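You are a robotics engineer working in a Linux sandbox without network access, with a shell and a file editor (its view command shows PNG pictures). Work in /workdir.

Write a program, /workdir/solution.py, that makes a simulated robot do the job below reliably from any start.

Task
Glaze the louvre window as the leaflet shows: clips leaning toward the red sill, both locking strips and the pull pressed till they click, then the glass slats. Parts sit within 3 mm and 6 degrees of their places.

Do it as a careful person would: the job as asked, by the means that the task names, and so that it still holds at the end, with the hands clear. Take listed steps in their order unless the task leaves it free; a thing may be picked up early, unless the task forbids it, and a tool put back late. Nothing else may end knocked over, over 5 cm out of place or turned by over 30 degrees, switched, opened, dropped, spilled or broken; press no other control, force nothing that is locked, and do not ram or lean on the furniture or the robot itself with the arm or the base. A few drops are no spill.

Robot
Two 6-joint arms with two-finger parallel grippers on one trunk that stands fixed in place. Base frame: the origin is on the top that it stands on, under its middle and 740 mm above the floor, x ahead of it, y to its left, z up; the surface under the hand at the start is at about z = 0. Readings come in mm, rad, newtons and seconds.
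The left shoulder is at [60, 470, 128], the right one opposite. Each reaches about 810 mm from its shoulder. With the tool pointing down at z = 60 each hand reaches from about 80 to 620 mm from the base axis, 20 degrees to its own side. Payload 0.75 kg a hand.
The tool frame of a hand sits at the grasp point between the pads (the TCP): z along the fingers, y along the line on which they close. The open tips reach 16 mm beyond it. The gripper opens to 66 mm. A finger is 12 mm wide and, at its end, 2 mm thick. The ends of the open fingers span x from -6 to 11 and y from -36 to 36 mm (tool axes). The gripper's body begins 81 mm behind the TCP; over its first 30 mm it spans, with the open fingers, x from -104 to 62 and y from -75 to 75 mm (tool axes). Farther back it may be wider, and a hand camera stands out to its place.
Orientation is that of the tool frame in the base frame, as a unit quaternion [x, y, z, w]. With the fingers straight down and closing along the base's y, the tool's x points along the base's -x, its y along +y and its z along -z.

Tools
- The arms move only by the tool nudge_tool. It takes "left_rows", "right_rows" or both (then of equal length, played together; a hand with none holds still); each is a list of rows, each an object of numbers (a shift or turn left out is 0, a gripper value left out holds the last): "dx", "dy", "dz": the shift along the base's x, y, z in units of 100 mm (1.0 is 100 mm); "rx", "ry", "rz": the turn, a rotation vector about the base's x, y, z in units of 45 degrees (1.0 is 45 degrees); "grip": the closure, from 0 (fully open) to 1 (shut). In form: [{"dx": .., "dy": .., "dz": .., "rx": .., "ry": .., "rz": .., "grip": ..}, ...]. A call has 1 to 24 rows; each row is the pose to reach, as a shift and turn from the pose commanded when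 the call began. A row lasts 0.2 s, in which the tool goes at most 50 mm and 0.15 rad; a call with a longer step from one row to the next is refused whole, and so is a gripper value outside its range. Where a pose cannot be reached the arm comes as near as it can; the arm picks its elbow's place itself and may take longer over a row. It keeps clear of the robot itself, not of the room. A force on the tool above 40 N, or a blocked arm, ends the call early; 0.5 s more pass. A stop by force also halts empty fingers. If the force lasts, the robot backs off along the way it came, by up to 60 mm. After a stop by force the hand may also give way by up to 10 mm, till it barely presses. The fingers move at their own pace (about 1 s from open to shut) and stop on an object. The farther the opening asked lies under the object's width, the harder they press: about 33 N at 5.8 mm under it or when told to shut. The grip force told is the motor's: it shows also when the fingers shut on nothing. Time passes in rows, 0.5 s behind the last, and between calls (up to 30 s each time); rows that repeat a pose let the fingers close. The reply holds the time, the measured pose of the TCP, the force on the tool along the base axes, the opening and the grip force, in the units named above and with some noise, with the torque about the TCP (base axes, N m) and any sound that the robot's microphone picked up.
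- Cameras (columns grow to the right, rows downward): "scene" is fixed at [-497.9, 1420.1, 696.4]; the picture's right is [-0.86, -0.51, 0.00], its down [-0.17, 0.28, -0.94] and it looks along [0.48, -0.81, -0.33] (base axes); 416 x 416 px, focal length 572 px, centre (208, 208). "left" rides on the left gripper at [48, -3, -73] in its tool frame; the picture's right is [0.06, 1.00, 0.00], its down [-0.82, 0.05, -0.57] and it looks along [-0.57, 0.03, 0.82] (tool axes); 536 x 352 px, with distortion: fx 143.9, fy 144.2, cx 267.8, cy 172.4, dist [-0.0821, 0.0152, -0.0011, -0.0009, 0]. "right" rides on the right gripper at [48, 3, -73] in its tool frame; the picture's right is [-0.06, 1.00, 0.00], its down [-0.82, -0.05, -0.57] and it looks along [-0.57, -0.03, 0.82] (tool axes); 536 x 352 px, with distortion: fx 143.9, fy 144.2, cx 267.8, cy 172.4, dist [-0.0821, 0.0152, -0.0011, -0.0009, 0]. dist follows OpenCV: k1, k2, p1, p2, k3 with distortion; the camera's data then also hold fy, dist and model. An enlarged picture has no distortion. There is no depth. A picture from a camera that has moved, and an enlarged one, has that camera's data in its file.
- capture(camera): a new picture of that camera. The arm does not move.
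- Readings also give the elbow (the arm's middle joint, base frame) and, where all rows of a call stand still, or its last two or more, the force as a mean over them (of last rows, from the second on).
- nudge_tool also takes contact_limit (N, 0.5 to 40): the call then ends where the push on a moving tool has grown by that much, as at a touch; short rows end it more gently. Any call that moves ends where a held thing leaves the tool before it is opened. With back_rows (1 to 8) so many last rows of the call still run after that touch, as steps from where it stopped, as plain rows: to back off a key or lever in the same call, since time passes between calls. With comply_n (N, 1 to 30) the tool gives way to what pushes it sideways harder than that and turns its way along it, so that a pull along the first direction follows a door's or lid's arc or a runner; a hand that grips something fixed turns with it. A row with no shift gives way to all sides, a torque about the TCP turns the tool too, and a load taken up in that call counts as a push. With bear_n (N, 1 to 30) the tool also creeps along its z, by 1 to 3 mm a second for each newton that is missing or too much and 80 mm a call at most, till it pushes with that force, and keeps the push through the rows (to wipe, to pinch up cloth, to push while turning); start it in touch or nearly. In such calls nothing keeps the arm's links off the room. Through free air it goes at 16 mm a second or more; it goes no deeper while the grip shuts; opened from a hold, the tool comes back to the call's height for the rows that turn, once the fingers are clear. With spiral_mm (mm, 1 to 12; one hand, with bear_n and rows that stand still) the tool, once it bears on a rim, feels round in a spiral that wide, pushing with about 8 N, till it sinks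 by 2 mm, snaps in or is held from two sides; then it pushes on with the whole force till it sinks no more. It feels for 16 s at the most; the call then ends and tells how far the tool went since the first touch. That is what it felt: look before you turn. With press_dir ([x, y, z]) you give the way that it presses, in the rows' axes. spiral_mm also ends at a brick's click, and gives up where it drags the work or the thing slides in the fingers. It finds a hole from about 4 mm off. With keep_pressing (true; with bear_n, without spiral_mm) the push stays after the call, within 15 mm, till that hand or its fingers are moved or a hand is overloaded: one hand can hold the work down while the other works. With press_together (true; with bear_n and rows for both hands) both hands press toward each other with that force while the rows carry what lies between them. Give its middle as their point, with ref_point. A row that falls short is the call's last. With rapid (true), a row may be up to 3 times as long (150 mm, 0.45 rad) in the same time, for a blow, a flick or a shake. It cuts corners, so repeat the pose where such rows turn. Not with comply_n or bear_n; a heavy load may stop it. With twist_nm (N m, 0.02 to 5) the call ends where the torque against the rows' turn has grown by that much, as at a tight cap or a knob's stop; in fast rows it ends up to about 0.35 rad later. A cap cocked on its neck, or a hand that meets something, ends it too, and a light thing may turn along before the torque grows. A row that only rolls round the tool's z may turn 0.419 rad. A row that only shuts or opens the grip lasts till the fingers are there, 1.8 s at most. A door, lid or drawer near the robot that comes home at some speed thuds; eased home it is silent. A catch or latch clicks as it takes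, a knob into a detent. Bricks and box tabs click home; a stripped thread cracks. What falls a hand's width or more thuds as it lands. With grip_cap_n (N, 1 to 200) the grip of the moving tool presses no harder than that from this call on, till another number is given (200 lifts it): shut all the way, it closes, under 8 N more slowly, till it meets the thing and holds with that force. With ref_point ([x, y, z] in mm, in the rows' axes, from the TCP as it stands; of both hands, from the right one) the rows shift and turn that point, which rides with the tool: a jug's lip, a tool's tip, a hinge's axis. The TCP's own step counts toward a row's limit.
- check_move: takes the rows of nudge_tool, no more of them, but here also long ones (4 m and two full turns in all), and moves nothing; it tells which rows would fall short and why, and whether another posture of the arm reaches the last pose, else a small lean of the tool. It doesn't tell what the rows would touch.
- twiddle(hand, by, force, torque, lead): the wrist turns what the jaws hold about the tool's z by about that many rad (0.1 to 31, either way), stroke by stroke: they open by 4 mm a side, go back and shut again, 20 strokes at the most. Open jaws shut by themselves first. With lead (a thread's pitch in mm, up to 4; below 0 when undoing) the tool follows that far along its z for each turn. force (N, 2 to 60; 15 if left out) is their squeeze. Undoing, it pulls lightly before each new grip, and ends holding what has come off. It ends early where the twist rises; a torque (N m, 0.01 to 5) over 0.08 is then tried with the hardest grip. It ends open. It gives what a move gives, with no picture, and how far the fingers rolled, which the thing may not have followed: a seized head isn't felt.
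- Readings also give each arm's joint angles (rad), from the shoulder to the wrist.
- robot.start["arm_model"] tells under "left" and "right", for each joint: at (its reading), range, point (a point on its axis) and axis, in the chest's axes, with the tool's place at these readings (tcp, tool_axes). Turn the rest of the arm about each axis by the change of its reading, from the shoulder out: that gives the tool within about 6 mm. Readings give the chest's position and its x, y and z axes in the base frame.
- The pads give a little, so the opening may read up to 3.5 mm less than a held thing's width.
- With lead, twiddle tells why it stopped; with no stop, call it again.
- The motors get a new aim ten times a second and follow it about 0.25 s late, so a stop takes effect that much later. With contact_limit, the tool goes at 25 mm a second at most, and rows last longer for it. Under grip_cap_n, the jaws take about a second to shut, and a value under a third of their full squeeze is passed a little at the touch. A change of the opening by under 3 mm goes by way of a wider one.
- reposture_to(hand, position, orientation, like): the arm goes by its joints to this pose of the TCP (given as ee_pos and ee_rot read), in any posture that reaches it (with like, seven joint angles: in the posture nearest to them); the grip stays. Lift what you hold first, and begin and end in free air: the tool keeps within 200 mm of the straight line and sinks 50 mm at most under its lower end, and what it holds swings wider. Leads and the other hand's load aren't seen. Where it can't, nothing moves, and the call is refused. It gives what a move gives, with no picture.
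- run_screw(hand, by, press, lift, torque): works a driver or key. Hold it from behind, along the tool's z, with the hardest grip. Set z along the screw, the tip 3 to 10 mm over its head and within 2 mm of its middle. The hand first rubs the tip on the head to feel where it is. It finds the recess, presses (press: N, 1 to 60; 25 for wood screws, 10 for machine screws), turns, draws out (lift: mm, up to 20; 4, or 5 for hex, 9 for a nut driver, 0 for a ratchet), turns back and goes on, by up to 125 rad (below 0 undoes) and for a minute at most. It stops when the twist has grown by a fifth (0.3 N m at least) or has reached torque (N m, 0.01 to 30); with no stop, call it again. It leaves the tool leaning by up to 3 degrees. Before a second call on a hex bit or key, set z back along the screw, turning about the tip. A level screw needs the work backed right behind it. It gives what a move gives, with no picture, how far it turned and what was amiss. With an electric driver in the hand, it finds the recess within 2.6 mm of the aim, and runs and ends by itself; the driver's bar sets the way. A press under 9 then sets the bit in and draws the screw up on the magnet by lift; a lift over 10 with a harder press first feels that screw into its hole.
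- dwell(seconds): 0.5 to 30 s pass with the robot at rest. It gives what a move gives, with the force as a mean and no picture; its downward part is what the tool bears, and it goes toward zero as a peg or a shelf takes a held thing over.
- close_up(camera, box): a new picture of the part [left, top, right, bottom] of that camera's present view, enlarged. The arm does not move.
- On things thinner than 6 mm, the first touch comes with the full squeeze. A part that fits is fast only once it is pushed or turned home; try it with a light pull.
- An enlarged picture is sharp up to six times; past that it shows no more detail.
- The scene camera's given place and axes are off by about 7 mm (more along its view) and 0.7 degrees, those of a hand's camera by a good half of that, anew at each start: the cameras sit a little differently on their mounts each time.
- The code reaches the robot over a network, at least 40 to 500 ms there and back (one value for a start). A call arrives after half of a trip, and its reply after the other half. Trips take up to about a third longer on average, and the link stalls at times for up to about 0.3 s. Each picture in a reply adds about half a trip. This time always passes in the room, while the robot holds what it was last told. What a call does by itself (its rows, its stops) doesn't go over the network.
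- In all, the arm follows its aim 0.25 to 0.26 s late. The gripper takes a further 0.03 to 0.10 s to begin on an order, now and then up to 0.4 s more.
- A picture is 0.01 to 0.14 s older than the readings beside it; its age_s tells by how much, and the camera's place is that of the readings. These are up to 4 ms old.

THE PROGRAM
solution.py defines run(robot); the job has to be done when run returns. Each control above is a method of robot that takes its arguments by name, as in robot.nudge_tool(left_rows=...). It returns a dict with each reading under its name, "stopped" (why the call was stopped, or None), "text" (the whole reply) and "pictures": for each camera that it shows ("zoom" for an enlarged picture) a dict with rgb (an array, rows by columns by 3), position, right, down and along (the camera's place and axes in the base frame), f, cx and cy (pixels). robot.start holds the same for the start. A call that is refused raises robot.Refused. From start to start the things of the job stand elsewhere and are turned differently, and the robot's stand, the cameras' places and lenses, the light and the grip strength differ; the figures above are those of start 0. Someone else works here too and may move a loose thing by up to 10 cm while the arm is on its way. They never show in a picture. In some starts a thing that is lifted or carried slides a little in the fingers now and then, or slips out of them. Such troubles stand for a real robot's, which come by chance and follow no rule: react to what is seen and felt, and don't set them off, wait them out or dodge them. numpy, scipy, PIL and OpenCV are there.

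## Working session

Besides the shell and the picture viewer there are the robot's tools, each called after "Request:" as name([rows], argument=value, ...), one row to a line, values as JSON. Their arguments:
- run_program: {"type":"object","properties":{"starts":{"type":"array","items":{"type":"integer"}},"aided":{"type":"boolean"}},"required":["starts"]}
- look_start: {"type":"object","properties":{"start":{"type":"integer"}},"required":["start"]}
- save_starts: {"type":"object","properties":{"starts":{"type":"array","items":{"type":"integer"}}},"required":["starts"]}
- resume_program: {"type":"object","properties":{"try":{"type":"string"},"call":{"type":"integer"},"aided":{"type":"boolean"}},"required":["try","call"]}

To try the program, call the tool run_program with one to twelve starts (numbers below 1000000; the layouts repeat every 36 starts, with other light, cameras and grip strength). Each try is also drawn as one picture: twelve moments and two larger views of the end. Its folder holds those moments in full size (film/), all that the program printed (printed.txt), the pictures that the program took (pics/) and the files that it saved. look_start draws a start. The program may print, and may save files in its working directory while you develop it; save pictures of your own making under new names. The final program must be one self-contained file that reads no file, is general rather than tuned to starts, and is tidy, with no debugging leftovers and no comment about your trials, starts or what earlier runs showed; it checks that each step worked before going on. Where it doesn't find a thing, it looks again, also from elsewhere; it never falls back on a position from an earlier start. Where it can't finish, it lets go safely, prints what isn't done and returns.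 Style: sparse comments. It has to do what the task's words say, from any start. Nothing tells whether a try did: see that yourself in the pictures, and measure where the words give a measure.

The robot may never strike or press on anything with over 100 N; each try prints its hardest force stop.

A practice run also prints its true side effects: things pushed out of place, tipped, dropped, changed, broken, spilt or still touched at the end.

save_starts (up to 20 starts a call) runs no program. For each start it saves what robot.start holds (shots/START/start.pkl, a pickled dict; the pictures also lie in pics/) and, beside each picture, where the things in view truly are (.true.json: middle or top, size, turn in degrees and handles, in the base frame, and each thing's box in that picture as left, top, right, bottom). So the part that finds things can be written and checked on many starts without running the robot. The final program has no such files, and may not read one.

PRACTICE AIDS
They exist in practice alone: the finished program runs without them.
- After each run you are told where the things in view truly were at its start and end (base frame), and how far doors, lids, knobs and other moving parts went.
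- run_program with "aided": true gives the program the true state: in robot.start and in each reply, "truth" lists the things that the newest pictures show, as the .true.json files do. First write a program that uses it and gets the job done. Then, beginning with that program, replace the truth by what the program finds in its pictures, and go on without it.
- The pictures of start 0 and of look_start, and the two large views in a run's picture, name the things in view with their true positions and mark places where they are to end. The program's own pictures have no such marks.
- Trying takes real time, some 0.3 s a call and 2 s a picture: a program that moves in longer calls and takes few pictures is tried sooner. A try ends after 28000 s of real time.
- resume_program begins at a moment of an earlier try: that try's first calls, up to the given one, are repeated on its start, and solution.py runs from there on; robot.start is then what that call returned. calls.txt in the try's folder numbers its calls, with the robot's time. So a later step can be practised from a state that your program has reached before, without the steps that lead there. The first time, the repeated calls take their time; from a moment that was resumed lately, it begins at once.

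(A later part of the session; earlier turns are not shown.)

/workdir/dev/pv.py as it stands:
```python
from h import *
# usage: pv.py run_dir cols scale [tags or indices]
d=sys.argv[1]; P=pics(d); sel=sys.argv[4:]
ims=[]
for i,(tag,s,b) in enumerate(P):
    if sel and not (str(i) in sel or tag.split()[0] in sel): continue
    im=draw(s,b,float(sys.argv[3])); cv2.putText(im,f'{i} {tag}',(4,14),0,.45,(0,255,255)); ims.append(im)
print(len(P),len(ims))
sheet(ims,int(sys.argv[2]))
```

```bash
cd /workdir && awk '/mark k7/{p=1} /mark k8/{p=0} p' runs/027_start114/log.txt | grep -v "settle\|grasp\|approach\|back_off" | cut -c1-150 | awk '/insert #497/{p=1} p' | grep -v "enter_pegs\|swing" | head -120; cd dev;  OMP_NUM_THREADS=1 python3 pv.py 027_start114 3 1 94 95 96 97 102 103 110 112 124
```

```text
> insert #497 t971 cpu85 left 7
   #500 l insert w19.9 z61.0 miss [ 0.7  0.4 -0.6] [-0.   0.2  0.1] F [ 1. -2.  4.]
   sight right True 0.85 [-1.3   0.44 -0.21  0.07  0.15  0.15]
   sight left True 0.78 [ 0.5   0.05 -0.6   0.01 -0.19  0.07]
   fit check_grip strip q 0.79 d [-0.11 -0.04  0.39] [ 0.39  2.84 -0.25] pic 141
   tips [[0.3, -0.8, 16.0], [0.8, -0.8, 17.2]]
   heights [6.5  8.78]
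   wiggled [6.07 9.34]
   wiggled [6.3  8.64]
   wiggled [4.92 8.48]
   sight right True 0.85 [-3.19  2.57 -0.65  0.22  0.17 -0.05]
   sight left True 0.78 [ 0.5   0.23 -0.55 -0.2  -0.11 -0.14]
   fit check_grip strip q 0.82 d [ 0.59  0.29 -0.34] [-1.13  1.75  0.46] pic 143
   tips [[1.5, 1.1, 6.4], [1.1, 1.1, 5.2]]
   #514 l insert w19.9 z60.4 miss [-1.2 -0.1 -1.6] [ 0.2 -0.1 -0.1] F [-2. -0. -8.]
   sight right True 0.85 [-0.12 -0.16 -0.08 -0.05  0.01 -0.07]
   sight left True 0.75 [-0.21 -0.21  0.02  0.   -0.05 -0.01]
   fit check_grip strip q 0.72 d [-0.02 -0.08 -0.01] [0.55 1.5  0.04] pic 145
   tips [[2.3, 1.5, 16.7], [1.9, 1.5, 19.3]]
   heights [5.07 6.45]
   sight right True 0.86 [-0.5   0.59 -0.13  0.07  0.05 -0.03]
   sight left True 0.74 [ 0.03 -0.31 -0.36 -0.2  -0.09 -0.13]
   fit check_grip strip q 0.80 d [ 0.13 -0.28 -0.17] [-1.32  0.33 -0.05] pic 147
   tips [[-1.0, 0.9, 7.5], [0.8, 0.8, 3.4]]
   sight right True 0.81 [-1.92  1.57 -0.37  0.03  0.01 -0.  ]
   sight left True 0.70 [ 0.35 -0.49  0.12 -0.2  -0.01 -0.06]
   fit check_grip strip q 0.81 d [ 0.28  0.27 -0.62] [-1.87 -0.17  0.28] pic 149
   tips [[1.4, 0.3, 7.9], [0.9, 0.3, 3.3]]
   sight right False 0.46 [-0.78  2.64  1.8   0.08  0.05  0.05]
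   sight left True 0.69 [ 1.98  0.45  2.1  -0.12  0.06 -0.14]
   sight right True 0.83 [-1.52  1.28 -0.24  0.06  0.01  0.06]
   sight left True 0.67 [-1.09 -0.19 -1.14 -0.03  0.05 -0.09]
   fit check_grip strip q 0.79 d [-0.08  0.5  -0.78] [-2.44 -0.22 -0.24] pic 152
   tips [[0.2, -0.2, 8.8], [0.7, -0.3, 1.7]]
   #530 l insert w19.9 z64.9 miss [ 0.  -0.9 -0.2] [ 0.3 -0.1  0.4] F [-0. -1. -7.]
   sight right True 0.84 [ 0.01 -0.4  -0.07 -0.07 -0.    0.03]
   sight left True 0.72 [ 0.44  0.68 -0.66  0.19 -0.22 -0.05]
   fit check_grip strip q 0.83 d [-0.16  1.55  0.08] [-0.06 -0.25 -0.18] pic 154
   tips [[-0.7, -0.4, 23.8], [1.8, -0.5, 18.8]]
   heights [6.08 7.99]
   wiggled [5.37 8.52]
   wiggled [6.07 7.5 ]
   wiggled [6.03 8.63]
   sight right True 0.86 [ 2.7  -1.88  0.72 -0.23 -0.2   0.18]
   sight left True 0.85 [-0.12 -0.17  0.25 -0.19 -0.09 -0.17]
   fit check_grip strip q 0.84 d [ 0.1  -0.61 -0.03] [-0.77 -0.08  0.35] pic 156
   tips [[0.6, 2.6, 8.1], [-2.9, 2.5, 7.2]]
   #543 l insert w19.9 z61.4 miss [-1.   0.   0.1] [ 0.1 -0.   0. ] F [-2.  0. -8.]
   sight right True 0.84 [-0.15  0.02  0.02 -0.02  0.01  0.02]
   sight left True 0.73 [ 0.09 -0.4  -0.08  0.04  0.01  0.06]
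   fit check_grip strip q 0.82 d [ 0.03 -1.79 -0.18] [-0.09  0.19  0.01] pic 158
   tips [[1.7, 4.2, 19.3], [-1.4, 4.2, 19.0]]
   heights [ 6.74 10.02]
   wiggled [6.53 9.49]
   wiggled [6.13 9.61]
   wiggled [6.59 9.32]
   sight right True 0.58 [ 2.98 -2.86  0.34 -0.35 -0.29  0.23]
   sight left True 0.79 [ 0.1  -1.37 -0.74 -0.23  0.03 -0.12]
   fit check_grip strip q 0.71 d [ 0.14 -0.72  0.  ] [-0.82 -0.13  0.29] pic 161
   tips [[-0.8, 5.5, 9.4], [-4.7, 5.5, 8.4]]
   #556 l insert w19.9 z60.8 miss [-0.2 -0.6 -0.4] [ 0.2 -0.   0.2] F [-2. -1. -7.]
   sight right True 0.82 [ 1.15 -0.05  1.1  -0.02 -0.03  0.05]
   sight left True 0.67 [ 0.28  0.6   0.65  0.09 -0.    0.03]
   fit check_grip strip q 0.80 d [ 0.1   1.48 -0.21] [-0.19  0.12  0.01] pic 163
   tips [[-0.8, 5.4, 18.2], [-4.1, 5.4, 17.7]]
   heights [6.74 9.77]
   wiggled [6.75 9.44]
   wiggled [6.53 9.91]
   wiggled [ 6.12 10.45]
   sight right False 0.53 [ 3.89 -3.03  0.67 -0.36 -0.34  0.33]
   sight left True 0.90 [-1.02 -1.46 -3.41 -0.29 -0.52 -0.02]
   sight right True 0.83 [ 1.73 -0.61  0.96 -0.05 -0.06  0.15]
   sight left True 0.84 [ 0.19  0.37  1.62  0.03  0.   -0.04]
   fit check_grip strip q 0.77 d [-0.15  0.78 -0.35] [-1.28  0.21  0.06] pic 166
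   tips [[-0.9, 5.0, 9.1], [-5.1, 5.0, 7.8]]
   #569 l insert w19.9 z60.6 miss [-1.2  0.5 -0.7] [0.2 0.1 0.1] F [-2.  0. -8.]
!!  the strip does not go in
> recover #569 t1098 cpu93
   regain 0.82 0 0 [0.24 0.28 0.02 0.01 0.   0.5 ]
   sight right True 0.81 [-0.91  0.46 -0.92 -0.22  0.12  0.08]
   sight right True 0.83 [ 0.43 -0.29 -0.12 -0.14 -0.04 -0.05]
   sight right True 0.80 [ 0.73 -0.67 -0.12 -0.04  0.06 -0.1 ]
   examine 0.69 [-0.31  0.81  0.95  0.24 -1.62  0.03] pic 168
   bring left [ inf  inf 9.91]
> hand_over #581 t1120 cpu97 left
   width 20.4 of 21.0
   bring right [ inf 8.83]
> hand_over #594 t1154 cpu97 right
   width 20.2 of 21.0
   bring left [1.12]
> insert #606 t1180 cpu97 left 7
   #608 l insert w20.2 z67.3 miss [0.6 0.1 0.5] [ 0.3  0.1 -0.2] F [ 0. -1.  4.]
   sight right True 0.82 [ 0.75  1.03 -0.36 -0.02 -0.27  0.11]
   sight left True 0.68 [ 0.97 -0.35  0.21 -0.02 -0.21  0.17]
   fit check_grip strip q 0.78 d [0.69 1.49 1.54] [-0.31 -0.01 -0.41] pic 174
   tips [[1.3, -2.9, 17.6], [0.6, -2.9, 18.8]]
   heights [3.06 2.66]
   sight right True 0.82 [ 0.43 -0.59 -0.08 -0.04 -0.16 -0.  ]
   sight left True 0.72 [ 0.11 -0.13  0.38  0.01 -0.13  0.13]
   fit check_grip strip q 0.87 d [-0.73 -0.56  1.95] [ 1.03  0.19 -0.12] pic 176
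   tips [[0.8, 0.2, 7.0], [0.9, 0.2, 2.8]]
   sight right True 0.84 [ 0.41  0.09 -0.18  0.02 -0.11 -0.  ]
   sight left True 0.71 [-0.1  -0.34 -0.08  0.01 -0.09 -0.  ]
   fit check_grip strip q 0.82 d [-0.25  0.1   0.75] [ 1.16 -0.35  0.53] pic 178
   tips [[1.2, 0.3, 5.7], [-0.1, 0.3, 1.7]]
   sight right True 0.86 [-0.04  0.37 -0.07  0.01 -0.04  0.04]
   sight left True 0.70 [ 0.35  0.26 -0.42  0.05 -0.06 -0.06]
   fit check_grip strip q 0.80 d [-0.52  0.41 -1.42] [ 0.21 -0.48  0.63] pic 180
   tips [[1.3, 0.7, 1.6], [0.0, 0.7, 1.2]]
   #626 nudge_tool | None | heard: snap
   #626 l insert w19.9 z47.1 miss [-0.1  0.6  3. ] [-0.1 -0.1 -0.4] F [-1.  0. 12.]
   heights [-0.22  0.19]
   #627 l insert w19.9 z47.0 miss [-0.  -0.  -0.1] [ 0. -0. -0.] F [-1.  1. -4.]
   sight right True 0.80 [-0.89  0.45  0.46 -0.01  0.25 -0.08]
   sight left True 0.77 [-0.68  0.41  0.44  0.02  0.3  -0.13]
END 7 0.78 off 0.3 apart 0.9 turned 0.6 [-0.15  0.25  0.06  0.18 -0.51  0.15] 2 pic 182
235 9
```

View /workdir/v/a.png

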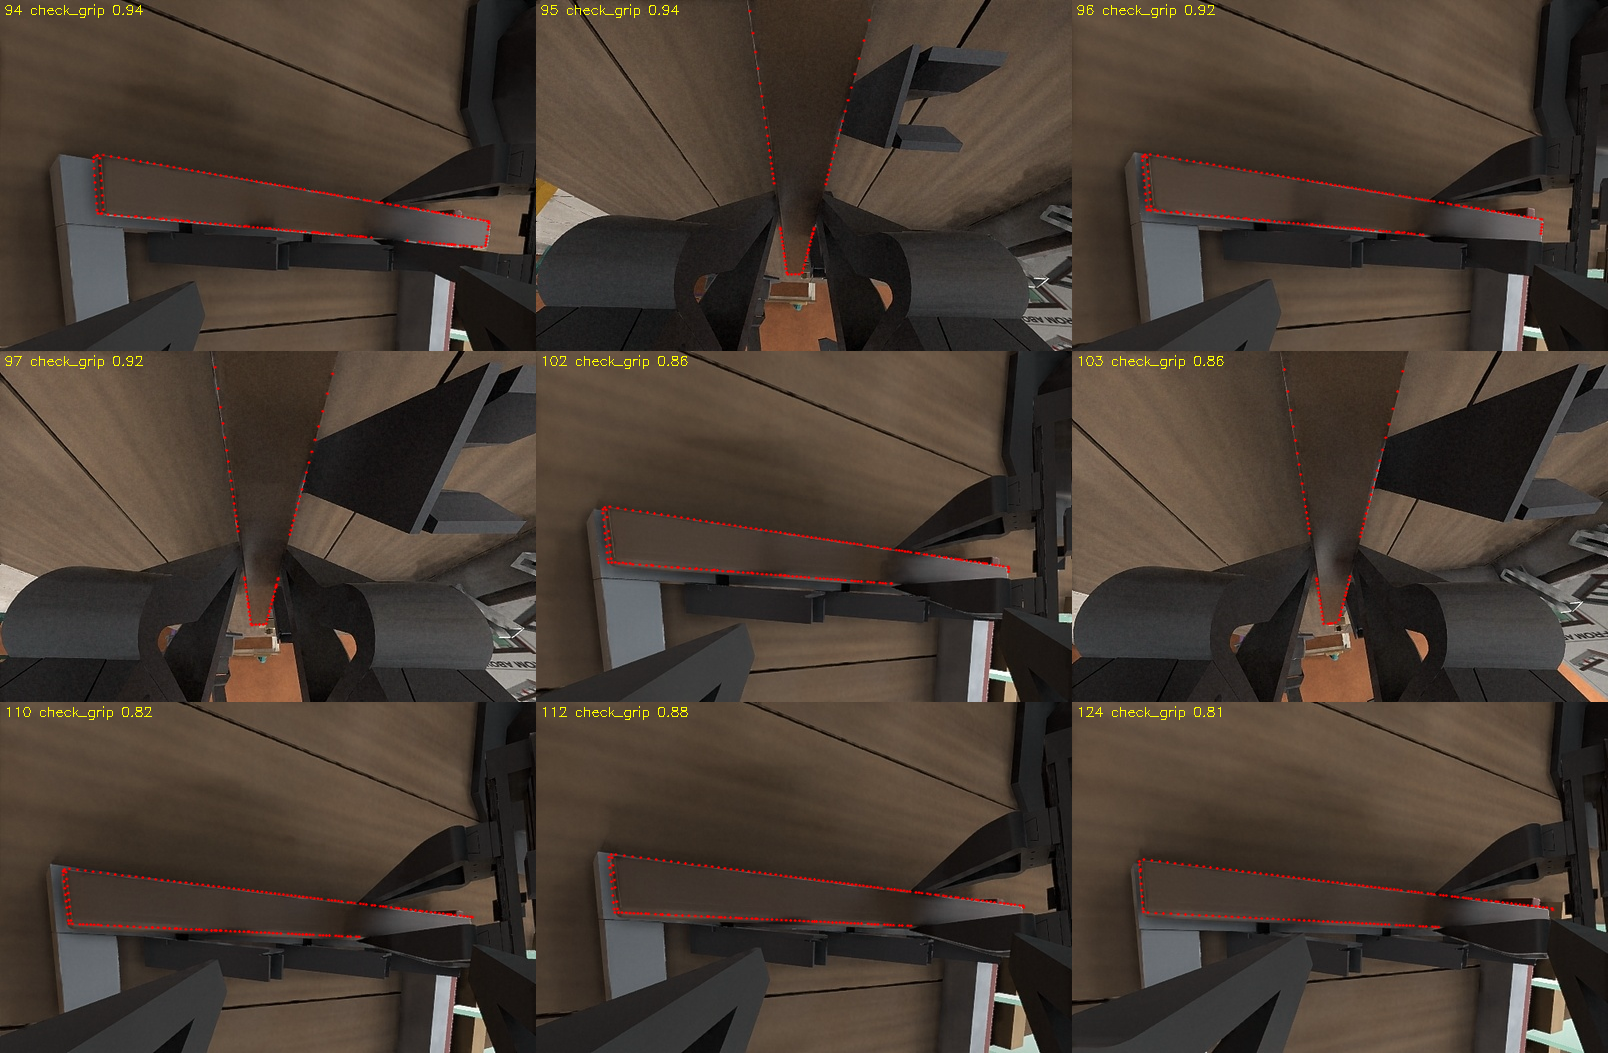

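```bash
cd /workdir && awk '/mark k6/{p=1} /mark k7/{p=0} p' runs/027_start119/log.txt | grep -v "settle\|grasp\|approach\|back_off\|sight.*True\|enter_pegs" | cut -c1-130 | head -120
```

```text
== mark k6 call 363
> fill #363 t732 cpu60 6
> pick #363 t732 cpu60
> locate #363 t732 cpu61 ('strip', [356.0, -358.0, 15.0])
   seek strip 0.85 [ 354.  -359.6   16.9] tilt 2 low 6.7 pic 66
   plan 4.3 right [ -0. -29.   8.] [ 0.    0.5  -0.87] 21 34
   width 20.0 of 21.0
   bring right [3.92]
> insert #378 t764 cpu62 right 6
   #382 r insert w20.0 z65.5 miss [ 0.  -0.6  0.6] [-0.1 -0.   0.2] F [0. 2. 3.]
   fit check_grip strip q 0.79 d [ 0.39 -0.6   5.25] [ 0.98 -1.51  0.12] pic 70
   tips [[-0.3, 0.9, 21.0], [0.3, 0.9, 24.8]]
   heights [6.59 8.76]
   wiggled [6.56 7.66]
   wiggled [6.78 7.5 ]
   wiggled [6.15 8.33]
   fit check_grip strip q 0.85 d [ 1.34 -0.45  0.95] [-0.69 -0.88 -0.23] pic 72
   tips [[-0.5, 4.5, 8.0], [3.2, 4.5, 6.9]]
   #396 r insert w20.0 z61.6 miss [-0.4  1.2  2. ] [ 0.2 -0.   0. ] F [-0.  1. -6.]
   fit check_grip strip q 0.81 d [-0.15 -0.2  -0.24] [ 0.07 -0.59 -0.11] pic 74
   tips [[-1.2, 4.0, 21.1], [2.5, 4.0, 20.3]]
   heights [ 8.45 10.74]
   wiggled [7.31 9.46]
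   wiggled [7.33 9.13]
   wiggled [7.54 8.86]
   fit check_grip strip q 0.84 d [0.22 1.13 1.36] [-0.76 -0.03 -0.  ] pic 76
   tips [[-2.5, 5.1, 9.9], [1.8, 5.1, 7.6]]
   #409 r insert w20.0 z58.4 miss [-0.3 -0.2 -0.5] [-0.1 -0.1  0.2] F [ 1.  3. -5.]
   fit check_grip strip q 0.83 d [ 0.08  0.12 -0.12] [0.02 0.61 0.02] pic 78
   tips [[-2.9, 4.8, 21.6], [2.2, 4.8, 18.8]]
   heights [ 9.88 14.06]
   wiggled [ 8.05 10.09]
   wiggled [ 8.   10.15]
   wiggled [8.24 9.56]
   fit check_grip strip q 0.83 d [-0.6  -1.09 -1.31] [-0.95  0.75  0.09] pic 80
   tips [[-1.3, 5.7, 9.2], [2.6, 5.6, 6.4]]
   #422 r insert w20.0 z60.3 miss [-0.7  0.8  0.1] [ 0.1 -0.3 -0. ] F [-1.  1. -6.]
   fit check_grip strip q 0.83 d [ 0.19 -0.06  0.35] [ 0.05  0.35 -0.06] pic 82
   tips [[-2.2, 5.2, 21.9], [2.2, 5.2, 17.9]]
   heights [ 9.73 12.69]
   wiggled [7.35 8.47]
   wiggled [7.5  9.59]
   wiggled [7.55 9.3 ]
   fit check_grip strip q 0.84 d [-0.67 -0.   -0.84] [-0.79 -0.03  0.06] pic 84
   tips [[-2.5, 6.1, 7.9], [0.2, 6.0, 6.4]]
   #435 r insert w20.0 z58.0 miss [-0.8  0.4 -1.4] [ 0.  -0.3  0. ] F [ 1.  0. -7.]
   fit check_grip strip q 0.85 d [0.35 1.16 1.47] [ 0.07 -0.1  -0.07] pic 86
   tips [[-4.1, 5.6, 20.4], [-0.7, 5.5, 17.7]]
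   heights [11.38 15.18]
   wiggled [ 8.23 10.48]
   wiggled [ 8.12 10.06]
   wiggled [8.48 9.62]
   fit check_grip strip q 0.82 d [-0.15  0.05 -0.52] [-0.99  0.2  -0.  ] pic 88
   tips [[-3.5, 8.1, 9.7], [0.8, 8.0, 7.1]]
   #448 r insert w20.0 z57.0 miss [-0.8  0.1 -1.6] [ 0.  -0.2  0.1] F [ 1.  1. -7.]
!!  the strip does not go in
> recover #448 t882 cpu66
   regain 0.85 0 0 [-0.85 -0.18  0.03 -0.    0.    0.11]
   examine 0.93 [-0.16  0.81 -4.12  0.14 -1.31 -0.15] pic 90
   bring right [ 9.56   inf 10.86]
> insert #461 t905 cpu68 right 6
   #465 r insert w20.0 z61.4 miss [-0.6  0.5 -0.1] [-0.2 -0.3  0.1] F [1. 1. 4.]
   sight right False 0.55 [ 0.56  0.04 -0.15  0.11 -0.11  0.08]
   fit check_grip strip q 0.70 d [ 0.06 -0.56  3.52] [-0.37 -1.27  0.06] pic 93
   tips [[0.2, -0.8, 21.6], [1.1, -0.8, 18.6]]
   heights [12.58 17.93]
   wiggled [ 7.85 10.94]
   wiggled [ 7.92 10.7 ]
   wiggled [8.37 9.73]
   sight left False 0.49 [ 4.29 -2.4  -1.18 -0.31 -0.16 -0.92]
   sight right False 0.47 [ 1.17  2.45  0.51 -0.08 -0.08  0.05]
   fit check_grip strip q 0.71 d [ 0.15  0.12 -0.46] [-0.56 -0.06  0.03] pic 97
   tips [[-3.0, 10.5, 8.7], [2.7, 10.5, 7.5]]
   #479 r insert w20.0 z57.0 miss [-1.3 -0.1 -1.7] [ 0.1 -0.2  0.2] F [ 0.  3. -5.]
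   fit check_grip strip q 0.70 d [ 0.25 -0.16  0.13] [-0.28 -0.05  0.01] pic 99
   tips [[-2.5, 9.7, 19.1], [3.2, 9.6, 15.5]]
   heights [11.65 16.96]
   wiggled [ 8.25 10.63]
   wiggled [ 8.06 11.11]
   wiggled [ 8.2  10.38]
   sight left False 0.51 [ 1.   -1.05  0.1   0.08  0.2   0.03]
   sight right False 0.28 [ 1.12 -0.11  0.07  0.05  0.01  0.04]
   fit check_grip strip q 0.72 d [-0.58 -1.13 -1.89] [-0.45 -0.19  0.04] pic 103
   tips [[-3.1, 12.0, 7.0], [3.9, 11.9, 7.2]]
   #492 r insert w20.0 z57.6 miss [-0.9  0.2 -1.8] [-0.3 -0.5 -0.2] F [ 0.  1. -7.]
   fit check_grip strip q 0.67 d [ 0.76 -0.12  1.09] [-0.94 -0.56 -0.56] pic 105
   tips [[-4.4, 11.8, 20.1], [5.4, 11.5, 14.0]]
   heights [15.47 20.69]
   wiggled [ 7.93 10.39]
   wiggled [ 7.98 10.04]
   wiggled [ 8.07 10.65]
   sight left False 0.35 [ 0.96 -0.16 -0.13 -0.01 -0.01 -0.3 ]
   sight right False 0.49 [-0.41  0.95  1.49 -0.07  0.01 -0.14]
   fit check_grip strip q 0.71 d [-0.06  0.29 -2.04] [-0.41  0.73  0.61] pic 109
   tips [[-3.6, 14.2, 6.6], [2.6, 14.2, 7.9]]
   #505 r insert w20.0 z56.5 miss [-1.7 -2.4 -3.5] [-0.3 -0.4  0. ] F [-0.  1. -6.]
   fit check_grip strip q 0.64 d [ 0.21 -0.23  0.71] [-0.48 -0.69  0.09] pic 111
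   tips [[-1.3, 12.4, 17.4], [5.7, 12.3, 14.6]]
   heights [11.   15.77]
   wiggled [7.12 9.84]
   wiggled [7.13 9.69]
   wiggled [7.23 9.38]
   sight left False 0.37 [ 1.   -1.15  0.05 -0.01  0.03 -0.16]
   sight right False 0.47 [ 0.18 -1.14  0.61  0.06  0.09  0.26]
   sight left False 0.53 [15.22 -5.85 -1.8  -0.44 -0.57 -1.88]
   sight right False 0.41 [0.53 3.12 0.36 0.04 0.   0.24]
!!  the frame is not where it was
> recover #517 t1016 cpu72
   regain 0.86 0 0 [ 2.36 -6.44 -0.02  0.01  0.01  1.15]
   examine 0.96 [-1.31 -0.59 -3.25 -0.68  2.83  0.02] pic 117
   bring right [  inf   inf 10.34]
> hand_over #531 t1047 cpu75 right
   width 20.0 of 21.0
   bring left [ inf 9.34]
> hand_over #545 t1083 cpu76 left
   width 20.2 of 21.0
   bring right [2.96]
> insert #560 t1112 cpu77 right 6
   #562 r insert w20.2 z60.3 miss [-0.4 -1.8 -4.9] [-0.4 -0.2 -0.1] F [0. 2. 4.]
   fit check_grip strip q 0.82 d [ 3.65 -0.3   2.96] [-0.71  0.17 -0.19] pic 123
```

```bash
cd /workdir && for s in 109 113 120 127 135; do grep -B6 -A4 "not made out in the hand" runs/027_start$s/log.txt | cut -c1-140; echo; done; grep -B8 "hand on the other" runs/027_start135/log.txt | cut -c1-200 | head -12
```

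```text
   fit check_grip white clip q 0.49 d [-0.79  0.07 -2.31] [ 0.8  -0.09 -0.23] pic 3
   fit check_grip white clip q 0.91 d [-2.28  0.1  -2.69] [ 0.6  -0.12 -0.2 ] pic 4
   bring right [ inf 5.57]
> hand_over #41 t98 cpu42 right
   fit check_grip white clip q 0.50 d [-0.1   0.01 -0.22] [-0.36  0.1   0.23] pic 5
   fit check_grip white clip q 0.54 d [-0.37  0.23 -0.36] [-0.81 -0.45  1.17] pic 6
!!  the white clip is not made out in the hand
> recover #44 t108 cpu43
   examine 0.67 [-1.04 -2.43 -0.91  1.19  0.9  -0.9 ] pic 7
   bring right [ inf 5.02]
> hand_over #49 t117 cpu44 right

   #72 r settle w22.9 z25.8 miss [ 0.5 -0.6 -0.6] [-0.1  0.1  0.1] F [-6. -2. -3.]
   #73 r grasp w22.9 z14.6 miss [-0.1  0.6 -0.3] [-0.2  0.2 -0.1] F [2. 0. 4.]
   width 13.9 of 15.0
   #75 r back_off w13.9 z65.0 miss [ 1.3 -0.5  0.9] [-0.4 -0.1 -0.3] F [ 1. -0. -5.]
   fit check_grip white clip q 0.61 d [-0.12  1.58 -0.44] [1.01 0.24 0.04] pic 11
   fit check_grip white clip q 0.61 d [-0.17  1.61 -0.51] [ 1.13  0.26 -0.  ] pic 12
!!  the white clip is not made out in the hand
> recover #76 t162 cpu38
   examine 0.81 [-0.87  1.57 -2.13  1.74  0.32 -0.07] pic 13
   bring right [1.74]
> insert #80 t169 cpu40 right 1

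   sight left True 0.88 [-0.02  0.   -0.02  0.01 -0.11 -0.13]
   #58 l insert w14.2 z103.8 miss [-0.7  0.9  0.3] [-0.1 -0.1  0.2] F [ 0. -2.  4.]
   sight right True 0.70 [-0.15  0.23  3.04  0.13  0.38  0.27]
   sight left True 0.91 [-0.48 -0.15  0.37 -0.23 -0.07  0.01]
   fit check_grip white clip q 0.60 d [ 0.04  0.01 -0.56] [-0.27  0.11  0.4 ] pic 7
   fit check_grip white clip q 0.60 d [ 0.04  0.01 -0.56] [-0.27  0.08  0.45] pic 9
!!  the white clip is not made out in the hand
> recover #61 t140 cpu38
   #63 l back_off w14.2 z151.7 miss [-0.7  0.9  0.3] [ 0.1  0.  -0.2] F [-0.  0. -0.]
   examine 0.85 [-1.07 -2.23  2.76 -0.89  0.67  0.02] pic 11
   bring left [2.41]

   #118 r back_off w14.2 z61.6 miss [ 0.8  0.3 -1.2] [-0.1  0.  -0.2] F [ 0. -0. -5.]
   fit check_grip white clip q 0.94 d [-0.15  0.86 -3.37] [-1.18  0.47  0.34] pic 22
   bring right [ inf 5.55]
> hand_over #119 t278 cpu43 right
   fit check_grip white clip q 0.48 d [0.8  0.02 1.7 ] [ 0.25 -0.17  0.06] pic 23
   fit check_grip white clip q 0.53 d [ 0.34 -1.39  1.2 ] [ 0.1  -0.36  0.37] pic 24
!!  the white clip is not made out in the hand
> recover #122 t287 cpu44
   examine 0.81 [ 0.91  0.49 -0.76  2.35 -0.36 -0.34] pic 25
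   bring right [ inf 5.57]
> hand_over #127 t299 cpu45 right

   sight left True 0.86 [-0.53 -0.71  0.32  0.19  0.03  0.02]
   #104 l insert w13.9 z104.6 miss [-0.1 -0.1 -0.3] [ 0.  -0.1 -0.3] F [ 1. -1.  3.]
   sight right True 0.72 [-0.08  0.09 -1.72 -0.01 -0.43  0.14]
   sight left False 0.58 [-0.87 -0.13 -0.38  0.03  0.08  0.02]
   fit check_grip white clip q 0.60 d [-0.03  0.26 -2.08] [ 2.26  0.15 -0.05] pic 22
   fit check_grip white clip q 0.61 d [-0.02  0.28 -2.1 ] [ 2.32  0.25 -0.  ] pic 24
!!  the white clip is not made out in the hand
> recover #108 t238 cpu41
   #110 l back_off w13.9 z154.5 miss [ 0.8 -1.5  1.6] [-0.2  0.   0.2] F [-0.  0. -5.]
   examine 0.89 [-0.59  5.54 -5.81  2.38  0.29  0.2 ] pic 26
   bring left [2.31]

   #189 r grasp w27.9 z14.0 miss [-1.2  0.3 -0.4] [ 0.1 -0.2  0.4] F [-5. -4.  2.]
   width 13.9 of 15.0
   #191 r back_off w13.9 z62.3 miss [-0.8 -0.  -1.9] [ 0.1 -0.4  0. ] F [-1. -0. -5.]
   fit check_grip black clip q 0.93 d [0.43 0.47 0.23] [ 1.09 -0.77  0.34] pic 46
   bring right [3.46]
> insert #192 t405 cpu49 right 3
   sight right True 0.63 [-0.13  1.23  1.12  0.27 -0.14  0.02]
   #196 r insert w13.9 z88.1 miss [0.4 0.3 0.6] [0.3 0.2 0. ] F [1. 2. 4.]
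   #197 nudge_tool | stopped in row 18 (left hand): the arm was blocked (hand on the other arm); the commanded pose is now the measured one | stopped in row 18 (left hand): the arm was blocked (hand o
!!  the left arm stopped: stopped in row 18 (left hand): the arm was blocked (hand on the other arm); the commanded pose is now the measured one
```

```bash
cd /workdir && awk '/insert #378/{p=1} /#409/{p=0} p' runs/027_start119/log.txt | cut -c1-130; cd dev;  OMP_NUM_THREADS=1 python3 pv.py 027_start119 3 1 70 71 72 73 80 81 123 124 125; sed -n 1,188p ../src/b_shapes.py
```

```text
> insert #378 t764 cpu62 right 6
   sight right True 0.68 [-0.8   0.9  -0.31  0.31  0.14 -0.  ]
   #382 r insert w20.0 z65.5 miss [ 0.  -0.6  0.6] [-0.1 -0.   0.2] F [0. 2. 3.]
   sight left True 0.78 [-0.78 -1.02  0.98 -0.07  0.05 -0.03]
   sight right True 0.76 [1.25 0.58 0.18 0.11 0.03 0.08]
   fit check_grip strip q 0.79 d [ 0.39 -0.6   5.25] [ 0.98 -1.51  0.12] pic 70
   tips [[-0.3, 0.9, 21.0], [0.3, 0.9, 24.8]]
   #386 r enter_pegs w20.0 z58.9 miss [0.9 0.7 2.6] [-0.1  0.1  0.2] F [ 7. 20. -2.]
   #387 r settle w20.0 z55.3 miss [ 0.8 -0.5  2.6] [0.1 0.3 0.4] F [ 5. 13. -3.]
   #388 r settle w20.0 z52.4 miss [-0.4  0.4 -0.3] [ 0.  -0.2 -0. ] F [ -7. -17.  -1.]
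   #389 r settle w20.0 z55.9 miss [0.2 0.3 3.2] [ 0.3  0.1 -0.1] F [ 8. 20. -2.]
   #390 r enter_pegs w20.0 z49.6 miss [1.1 0.  4.4] [0.2 0.5 0.1] F [-1. -4.  6.]
   heights [6.59 8.76]
   #391 r enter_pegs w20.0 z49.2 miss [2.  0.2 4. ] [0.3 0.3 0.3] F [ 8. 20. -1.]
   wiggled [6.56 7.66]
   #392 r enter_pegs w20.0 z49.3 miss [2.1 0.  4.1] [0.1 0.2 0.4] F [ -6. -15.   1.]
   wiggled [6.78 7.5 ]
   #393 r enter_pegs w20.0 z49.2 miss [2.9 0.  4. ] [0.1 0.5 0.4] F [ -5. -17.   3.]
   wiggled [6.15 8.33]
   sight left True 0.72 [-0.14 -0.81 -0.05 -0.12  0.01  0.05]
   sight right True 0.68 [-0.23  0.38 -0.52  0.05 -0.04 -0.26]
   fit check_grip strip q 0.85 d [ 1.34 -0.45  0.95] [-0.69 -0.88 -0.23] pic 72
   tips [[-0.5, 4.5, 8.0], [3.2, 4.5, 6.9]]
   #396 r insert w20.0 z61.6 miss [-0.4  1.2  2. ] [ 0.2 -0.   0. ] F [-0.  1. -6.]
   sight left True 0.78 [-0.11  0.81  0.23  0.1   0.02 -0.01]
   sight right True 0.74 [ 0.13  0.28  0.15 -0.06 -0.07  0.14]
   fit check_grip strip q 0.81 d [-0.15 -0.2  -0.24] [ 0.07 -0.59 -0.11] pic 74
   tips [[-1.2, 4.0, 21.1], [2.5, 4.0, 20.3]]
   #399 r enter_pegs w20.0 z56.8 miss [ 0.1 -0.4  1.5] [-0.1  0.2 -0.1] F [ 8. 19. -3.]
   #400 r settle w20.0 z51.8 miss [ 1.2 -0.3  0.1] [0.  0.  0.1] F [-0.  0.  3.]
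   #401 r settle w20.0 z51.7 miss [ 1.1 -1.1 -0. ] [-0.3 -0.   0.1] F [ 0. -0. -2.]
   #402 r settle w20.0 z51.9 miss [ 1.1 -1.1  0.2] [-0.2 -0.   0.1] F [ 2.  2. -3.]
   #403 r enter_pegs w20.0 z50.5 miss [2.7 0.5 6.3] [ 0.2  0.5 -0.1] F [2. 2. 8.]
   heights [ 8.45 10.74]
   #404 r enter_pegs w20.0 z49.4 miss [ 4.2 -0.3  5.1] [0.3 0.5 0.5] F [ 9. 19. -1.]
   wiggled [7.31 9.46]
   #405 r enter_pegs w20.0 z49.2 miss [ 4.3 -0.5  5. ] [0.1 0.4 0.4] F [ -7. -16.   3.]
   wiggled [7.33 9.13]
   #406 r enter_pegs w20.0 z49.3 miss [ 3.8 -0.6  5. ] [0.2 0.3 0.8] F [ -6. -16.   4.]
   wiggled [7.54 8.86]
   sight left True 0.73 [ 0.77 -2.2  -0.24 -0.17 -0.08 -0.07]
   sight right True 0.67 [ 0.23  0.81 -0.49  0.09 -0.26 -0.24]
   fit check_grip strip q 0.84 d [0.22 1.13 1.36] [-0.76 -0.03 -0.  ] pic 76
   tips [[-2.5, 5.1, 9.9], [1.8, 5.1, 7.6]]
181 9


# ---------------------------------------------------------------- shapes

def box(x, y, z, T=np.eye(4)):
    return apply(T, list(product(x, y, z)))


def lathe(profile, sides=20):
    """Convex body of revolution about z from (radius, height) pairs."""
    a = np.arange(sides) * 2 * np.pi / sides
    return np.concatenate([np.c_[r * np.cos(a), r * np.sin(a), np.full(sides, z)] for r, z in profile])


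class Solid:
    """A union of convex pieces; with a step, also sample points along its edges."""

    def __init__(self, pieces, step=None, marks=()):
        self.pieces = [np.asarray(p, float) for p in pieces]
        hulls = [ConvexHull(p) for p in self.pieces]
        faces = [np.unique(h.equations.round(4), axis=0) for h in hulls]
        self.planes = np.array([np.resize(f, (max(map(len, faces)), 4)) for f in faces])
        self.corners = np.concatenate(self.pieces)
        self.low, self.high = self.corners.min(0), self.corners.max(0)
        self.middle, self.radius = (self.low + self.high) / 2, norm(self.high - self.low) / 2
        if step:
            edges = [(*h.points[np.intersect1d(h.simplices[i], h.simplices[j])], *h.equations[[i, j], :3])
                     for h in hulls for i, row in enumerate(h.neighbors) for j in row
                     if i < j and h.equations[i, :3] @ h.equations[j, :3] < .999]
            samples = self.sample(edges, step)
            at, _, one, two = samples
            dot = (one * two).sum(1, keepdims=True)
            probes = (one + two, one * 1.5 - two * (.5 + dot), two * 1.5 - one * (.5 + dot))
            samples = samples[:, np.all([self.distance(at + .1 * unit(p)) > 0 for p in probes], 0)]
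            self.sharp = (samples[2] * samples[3]).sum(1) < .8
            if len(marks):
                samples = np.concatenate([samples, self.sample(marks, step / 3)], 1)
                self.sharp = np.r_[self.sharp, np.ones(samples.shape[1] - len(self.sharp), bool)]
            self.at, self.tangent, *self.normals = samples

    @staticmethod
    def sample(edges, step):
        rows = []
        for a, b, one, two in edges:
            n = max(1, round(norm(b - a) / step))
            rows += [(a + (b - a) * (k + .5) / n, unit(b - a), one, two) for k in range(n)]
        return np.swapaxes(np.array(rows, float), 0, 1)

    def heights(self, points):
        flat = self.planes.reshape(-1, 4)
        return (flat[:, :3] @ points.T + flat[:, 3:]).reshape(self.planes.shape[:2] + (len(points),))

    def distance(self, points):
        return self.heights(points).max(1).min(0)

    def hides(self, points, eye):
        """Which points are hidden from the eye."""
        ray = eye - points
        t = np.clip(((self.middle - points) * ray).sum(1) / (ray * ray).sum(1), 0, 1)
        near = norm(points + t[:, None] * ray - self.middle, axis=1) < self.radius
        a, b = self.heights(points[near]), self.heights(eye[None])
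        t = a / (a - b + 1e-12)
        enter, leave = np.where(a > 0, t, 0).max(1), np.where(b > 0, t, 1).min(1)
        near[near] = ((enter < leave) & ~((a > 0) & (b > 0)).any(1)).any(0)
        return near


def joined(bodies):
    """One solid made of several (solid, pose) pairs, without the edges at which they meet."""
    whole, samples, sharp = Solid([apply(T, piece) for solid, T in bodies for piece in solid.pieces]), [], []
    for solid, T in bodies:
        at, keep = apply(T, solid.at), np.ones(len(solid.at), bool)
        for other, place in bodies:
            keep &= (place is T) | (other.distance(apply(inv(place), at)) > 1.2)
        samples.append(np.r_[[at], np.array([solid.tangent, *solid.normals]) @ T[:3, :3].T][:, keep])
        sharp.append(solid.sharp[keep])
    whole.at, whole.tangent, *whole.normals = np.concatenate(samples, 1)
    whole.sharp = np.concatenate(sharp)
    return whole


def outline(points, z):
    up = np.array([0, 0, 1.])
    points = [np.array([*p, z], float) for p in points]
    return [(a, b, up, up) for a, b in zip(points, points[1:])]


FRAME_TOP = 40
SLOT_Y = (-54, 21, 96)
STRIP_X, STRIP_Y, PEG_Y = 134.4, 6, 120
PULL_HOLE = (0, -123.4)


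def make_frame():
    pieces = [box((-156, 156), (-146, -134), (0, 40)), box((-120, 120), (-134, -112), (0, 40)),
              box((-120, 120), (124, 146), (0, 40))]
    circle = np.c_[np.cos(np.arange(13) * np.pi / 6), np.sin(np.arange(13) * np.pi / 6)]
    slot = np.array([(120, -3.2), (126, -3.2), (126, -7.15), (134.3, -7.15), (134.3, 7.15), (126, 7.15),
                     (126, 3.2), (120, 3.2)])
    marks = outline(4.1 * circle + PULL_HOLE, FRAME_TOP)
    for s in (-1, 1):
        pieces.append(box((120 * s, 147.7 * s), (-134, 146), (0, 40)))
        inward = np.array([-s, 0, 0.])
        for y in SLOT_Y:
            lines = outline(slot * (s, 1) + (0, y), FRAME_TOP)
            marks += lines[:2] + lines[5:] if (s, y) == (1, SLOT_Y[1]) else lines  # one slot shows only its neck
            marks += [(*box([120 * s], [y + side], (22, 40)), inward, inward) for side in (-3.2, 3.2)]
        for y in (-PEG_Y, PEG_Y):
            marks += outline(3.2 * circle + (s * STRIP_X, STRIP_Y + y), FRAME_TOP)
    return Solid(pieces, 4, marks)


def make_clip(s):
    """Origin: foot of the channel, on the back of its web; s = 1 has the groove toward +x."""
    lean = rx(30)
    pieces = [box((0, 2.6), (-7, 7), (0, 64), lean), box((0, 15), (-7, 7), (0, 4), lean),
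              box((-5.7, 1.8), (-11, -5), (-2, 18)),
              np.r_[box((-13.8, -5.7), (-14.95, -1.05), (-2.7, 18)), box((-12.6, -6.9), (-13.7, -2.3), (-4,))]]
    for side in (-1, 1):
        pieces.append(np.r_[box((0, 15), (3 * side, 7 * side), (0, 64), lean),
                            box((0, 15), (5.8 * side, 7 * side), (72,), lean)])
    return Solid([p * (s, 1, 1) for p in pieces], 1.5)


FRAME = make_frame()
FRAME_FACE = Solid([p * (1, 1, .01) + (0, 0, .99 * FRAME_TOP) for p in FRAME.pieces[1:]], 4)
TRAY = Solid([box((-100, 100), (-65, 65), (0, 4))]
             + [box((x - 13, x + 13), (39 * s, 55 * s), (4, 24)) for x in (-70, 0, 70) for s in (-1, 1)], 4)
STRIP_RACK = Solid([box((85 * s, 95 * s), (-45, 45), (0, 14)) for s in (-1, 1)] + [box((-85, 85), (-5, 5), (0, 4))], 3)
PULL_RACK = Solid([box((-20, 20), (-20, 20), (0, 12))], 3)
SLAT_RACK = Solid([box((70 * s, 94 * s), (-87, 87), (0, 36)) for s in (-1, 1)] + [box((-70, 70), (-5, 5), (0, 4))], 4)
BOARD = Solid([box((-210, 210), (0, 4), (0, 297), shift(z=8) @ rx(-30))], 6)
LEAFLET = Solid([np.r_[BOARD.corners, box((-210, 210), (0, 194), (0,))]])


@lru_cache
def hand_solid(width):
    """What the hand hides from a camera, in the tool's frame."""
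    finger = [(x, y, z) for x, z, ys in ((-2, 16.5, (-.2, 2)), (9, 16.5, (-.2, 2)), (20, -33, (4, 21)),
                                         (23, -53, (5, 24)), (-27, -53, (6, 24))) for y in ys]
    knuckle = [(x, y, z) for y in (5.5, 26)
               for x, z in ((20, -34), (28, -44), (31, -50), (31, -57), (27, -62), (-27, -62), (-27, -50))]
    carriage = [(x, y, z) for x in (-22, 22) for y, z in ((7, -60), (28, -60), (7, -82), (44, -82))]
    pieces = [(np.array(p) + (0, width / 2, 0)) * (1, s, 1) for p in (finger, knuckle, carriage) for s in (-1, 1)]
    return Solid(pieces + [box((-32, 26), (-75, 75), (-150, -81)), box((-106, -32), (-23, 23), (-135, -90))])


def hand_balls(width):
    """Balls (x, y, z, radius) that fill the hand."""
    balls = []
    for z in (14, 9, 3, -5, -15, -28, -45, -65):
        back = 16 - z
        inner, outer = .094 * back, min(1.5 + .39 * back, 26)
        r = max(2, .6 * (outer - inner))
        for x in np.linspace(max(-1.5 - .355 * back, -26) + r, 8.4 + (.21 if z > -40 else .3) * back - r, 3):
            balls += [(x, s * (width + inner + outer) / 2, z, r) for s in (-1, 1)]
    balls += [(x, y, -99, 19) for x in (-14, 10) for y in (-58, -29, 0, 29, 58)]
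    balls += [(-85, -10, -112, 26), (-85, 10, -112, 26), (-48, 0, -125, 22), (0, -24, -135, 34), (0, 24, -135, 34)]
    return np.array(balls + [(0, 0, -175, 36), (53, 0, -81, 20)])


def clearance(centres, radii, bodies, floor=-2):
    """Least gap between each set of balls and the table or the given (solid, pose) pairs."""
    points = centres.reshape(-1, 3)
    radii = np.broadcast_to(radii, centres.shape[:-1]).ravel()
    gaps = points[:, 2] - radii - floor
    for solid, T in bodies:
        corners = apply(T, solid.corners)
        near = np.flatnonzero(points[:, 2] - radii < corners[:, 2].max() + 30)
        for k in (0, 1):
            at, reach = points[near, k], radii[near] + 30
            near = near[(at > corners[:, k].min() - reach) & (at < corners[:, k].max() + reach)]
        if len(near):
            gaps[near] = np.minimum(gaps[near], solid.distance(apply(inv(T), points[near])) - radii[near])
    return np.minimum(gaps.reshape(centres.shape[:-1]).min(-1), 30)


def ball_gap(a, ra, b, rb):
    squares = (a * a).sum(-1)[..., :, None] + (b * b).sum(-1)[..., None, :] - 2 * a @ np.swapaxes(b, -1, -2)
    return (np.sqrt(np.maximum(squares, 0)) - ra[:, None] - rb).min((-1, -2))


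FOOT = Solid([lathe(((118, 0), (120, 90), (96, 150), (50, 185)), 16), box((-220, 0), (-70, 70), (0, 90))])
POLE = Solid([lathe(((55, 0), (55, 90)), 8), box((-150, 40), (-35, 35), (0, 900))])
FIXTURES = [(FOOT, shift(60, 470)), (FOOT, shift(60, -470)), (POLE, shift())]
BASE = Solid([lathe(((108, 0), (108, 10)), 16), lathe(((78, 10), (78, 130)), 12), box((-220, 0), (-70, 70), (0, 80))])
STANDS = [(BASE, shift(60, 470)), (BASE, shift(60, -470)), (POLE, shift())]
SPHERE = lathe(((.5, -.87), (1, 0), (.5, .87)), 8)
```

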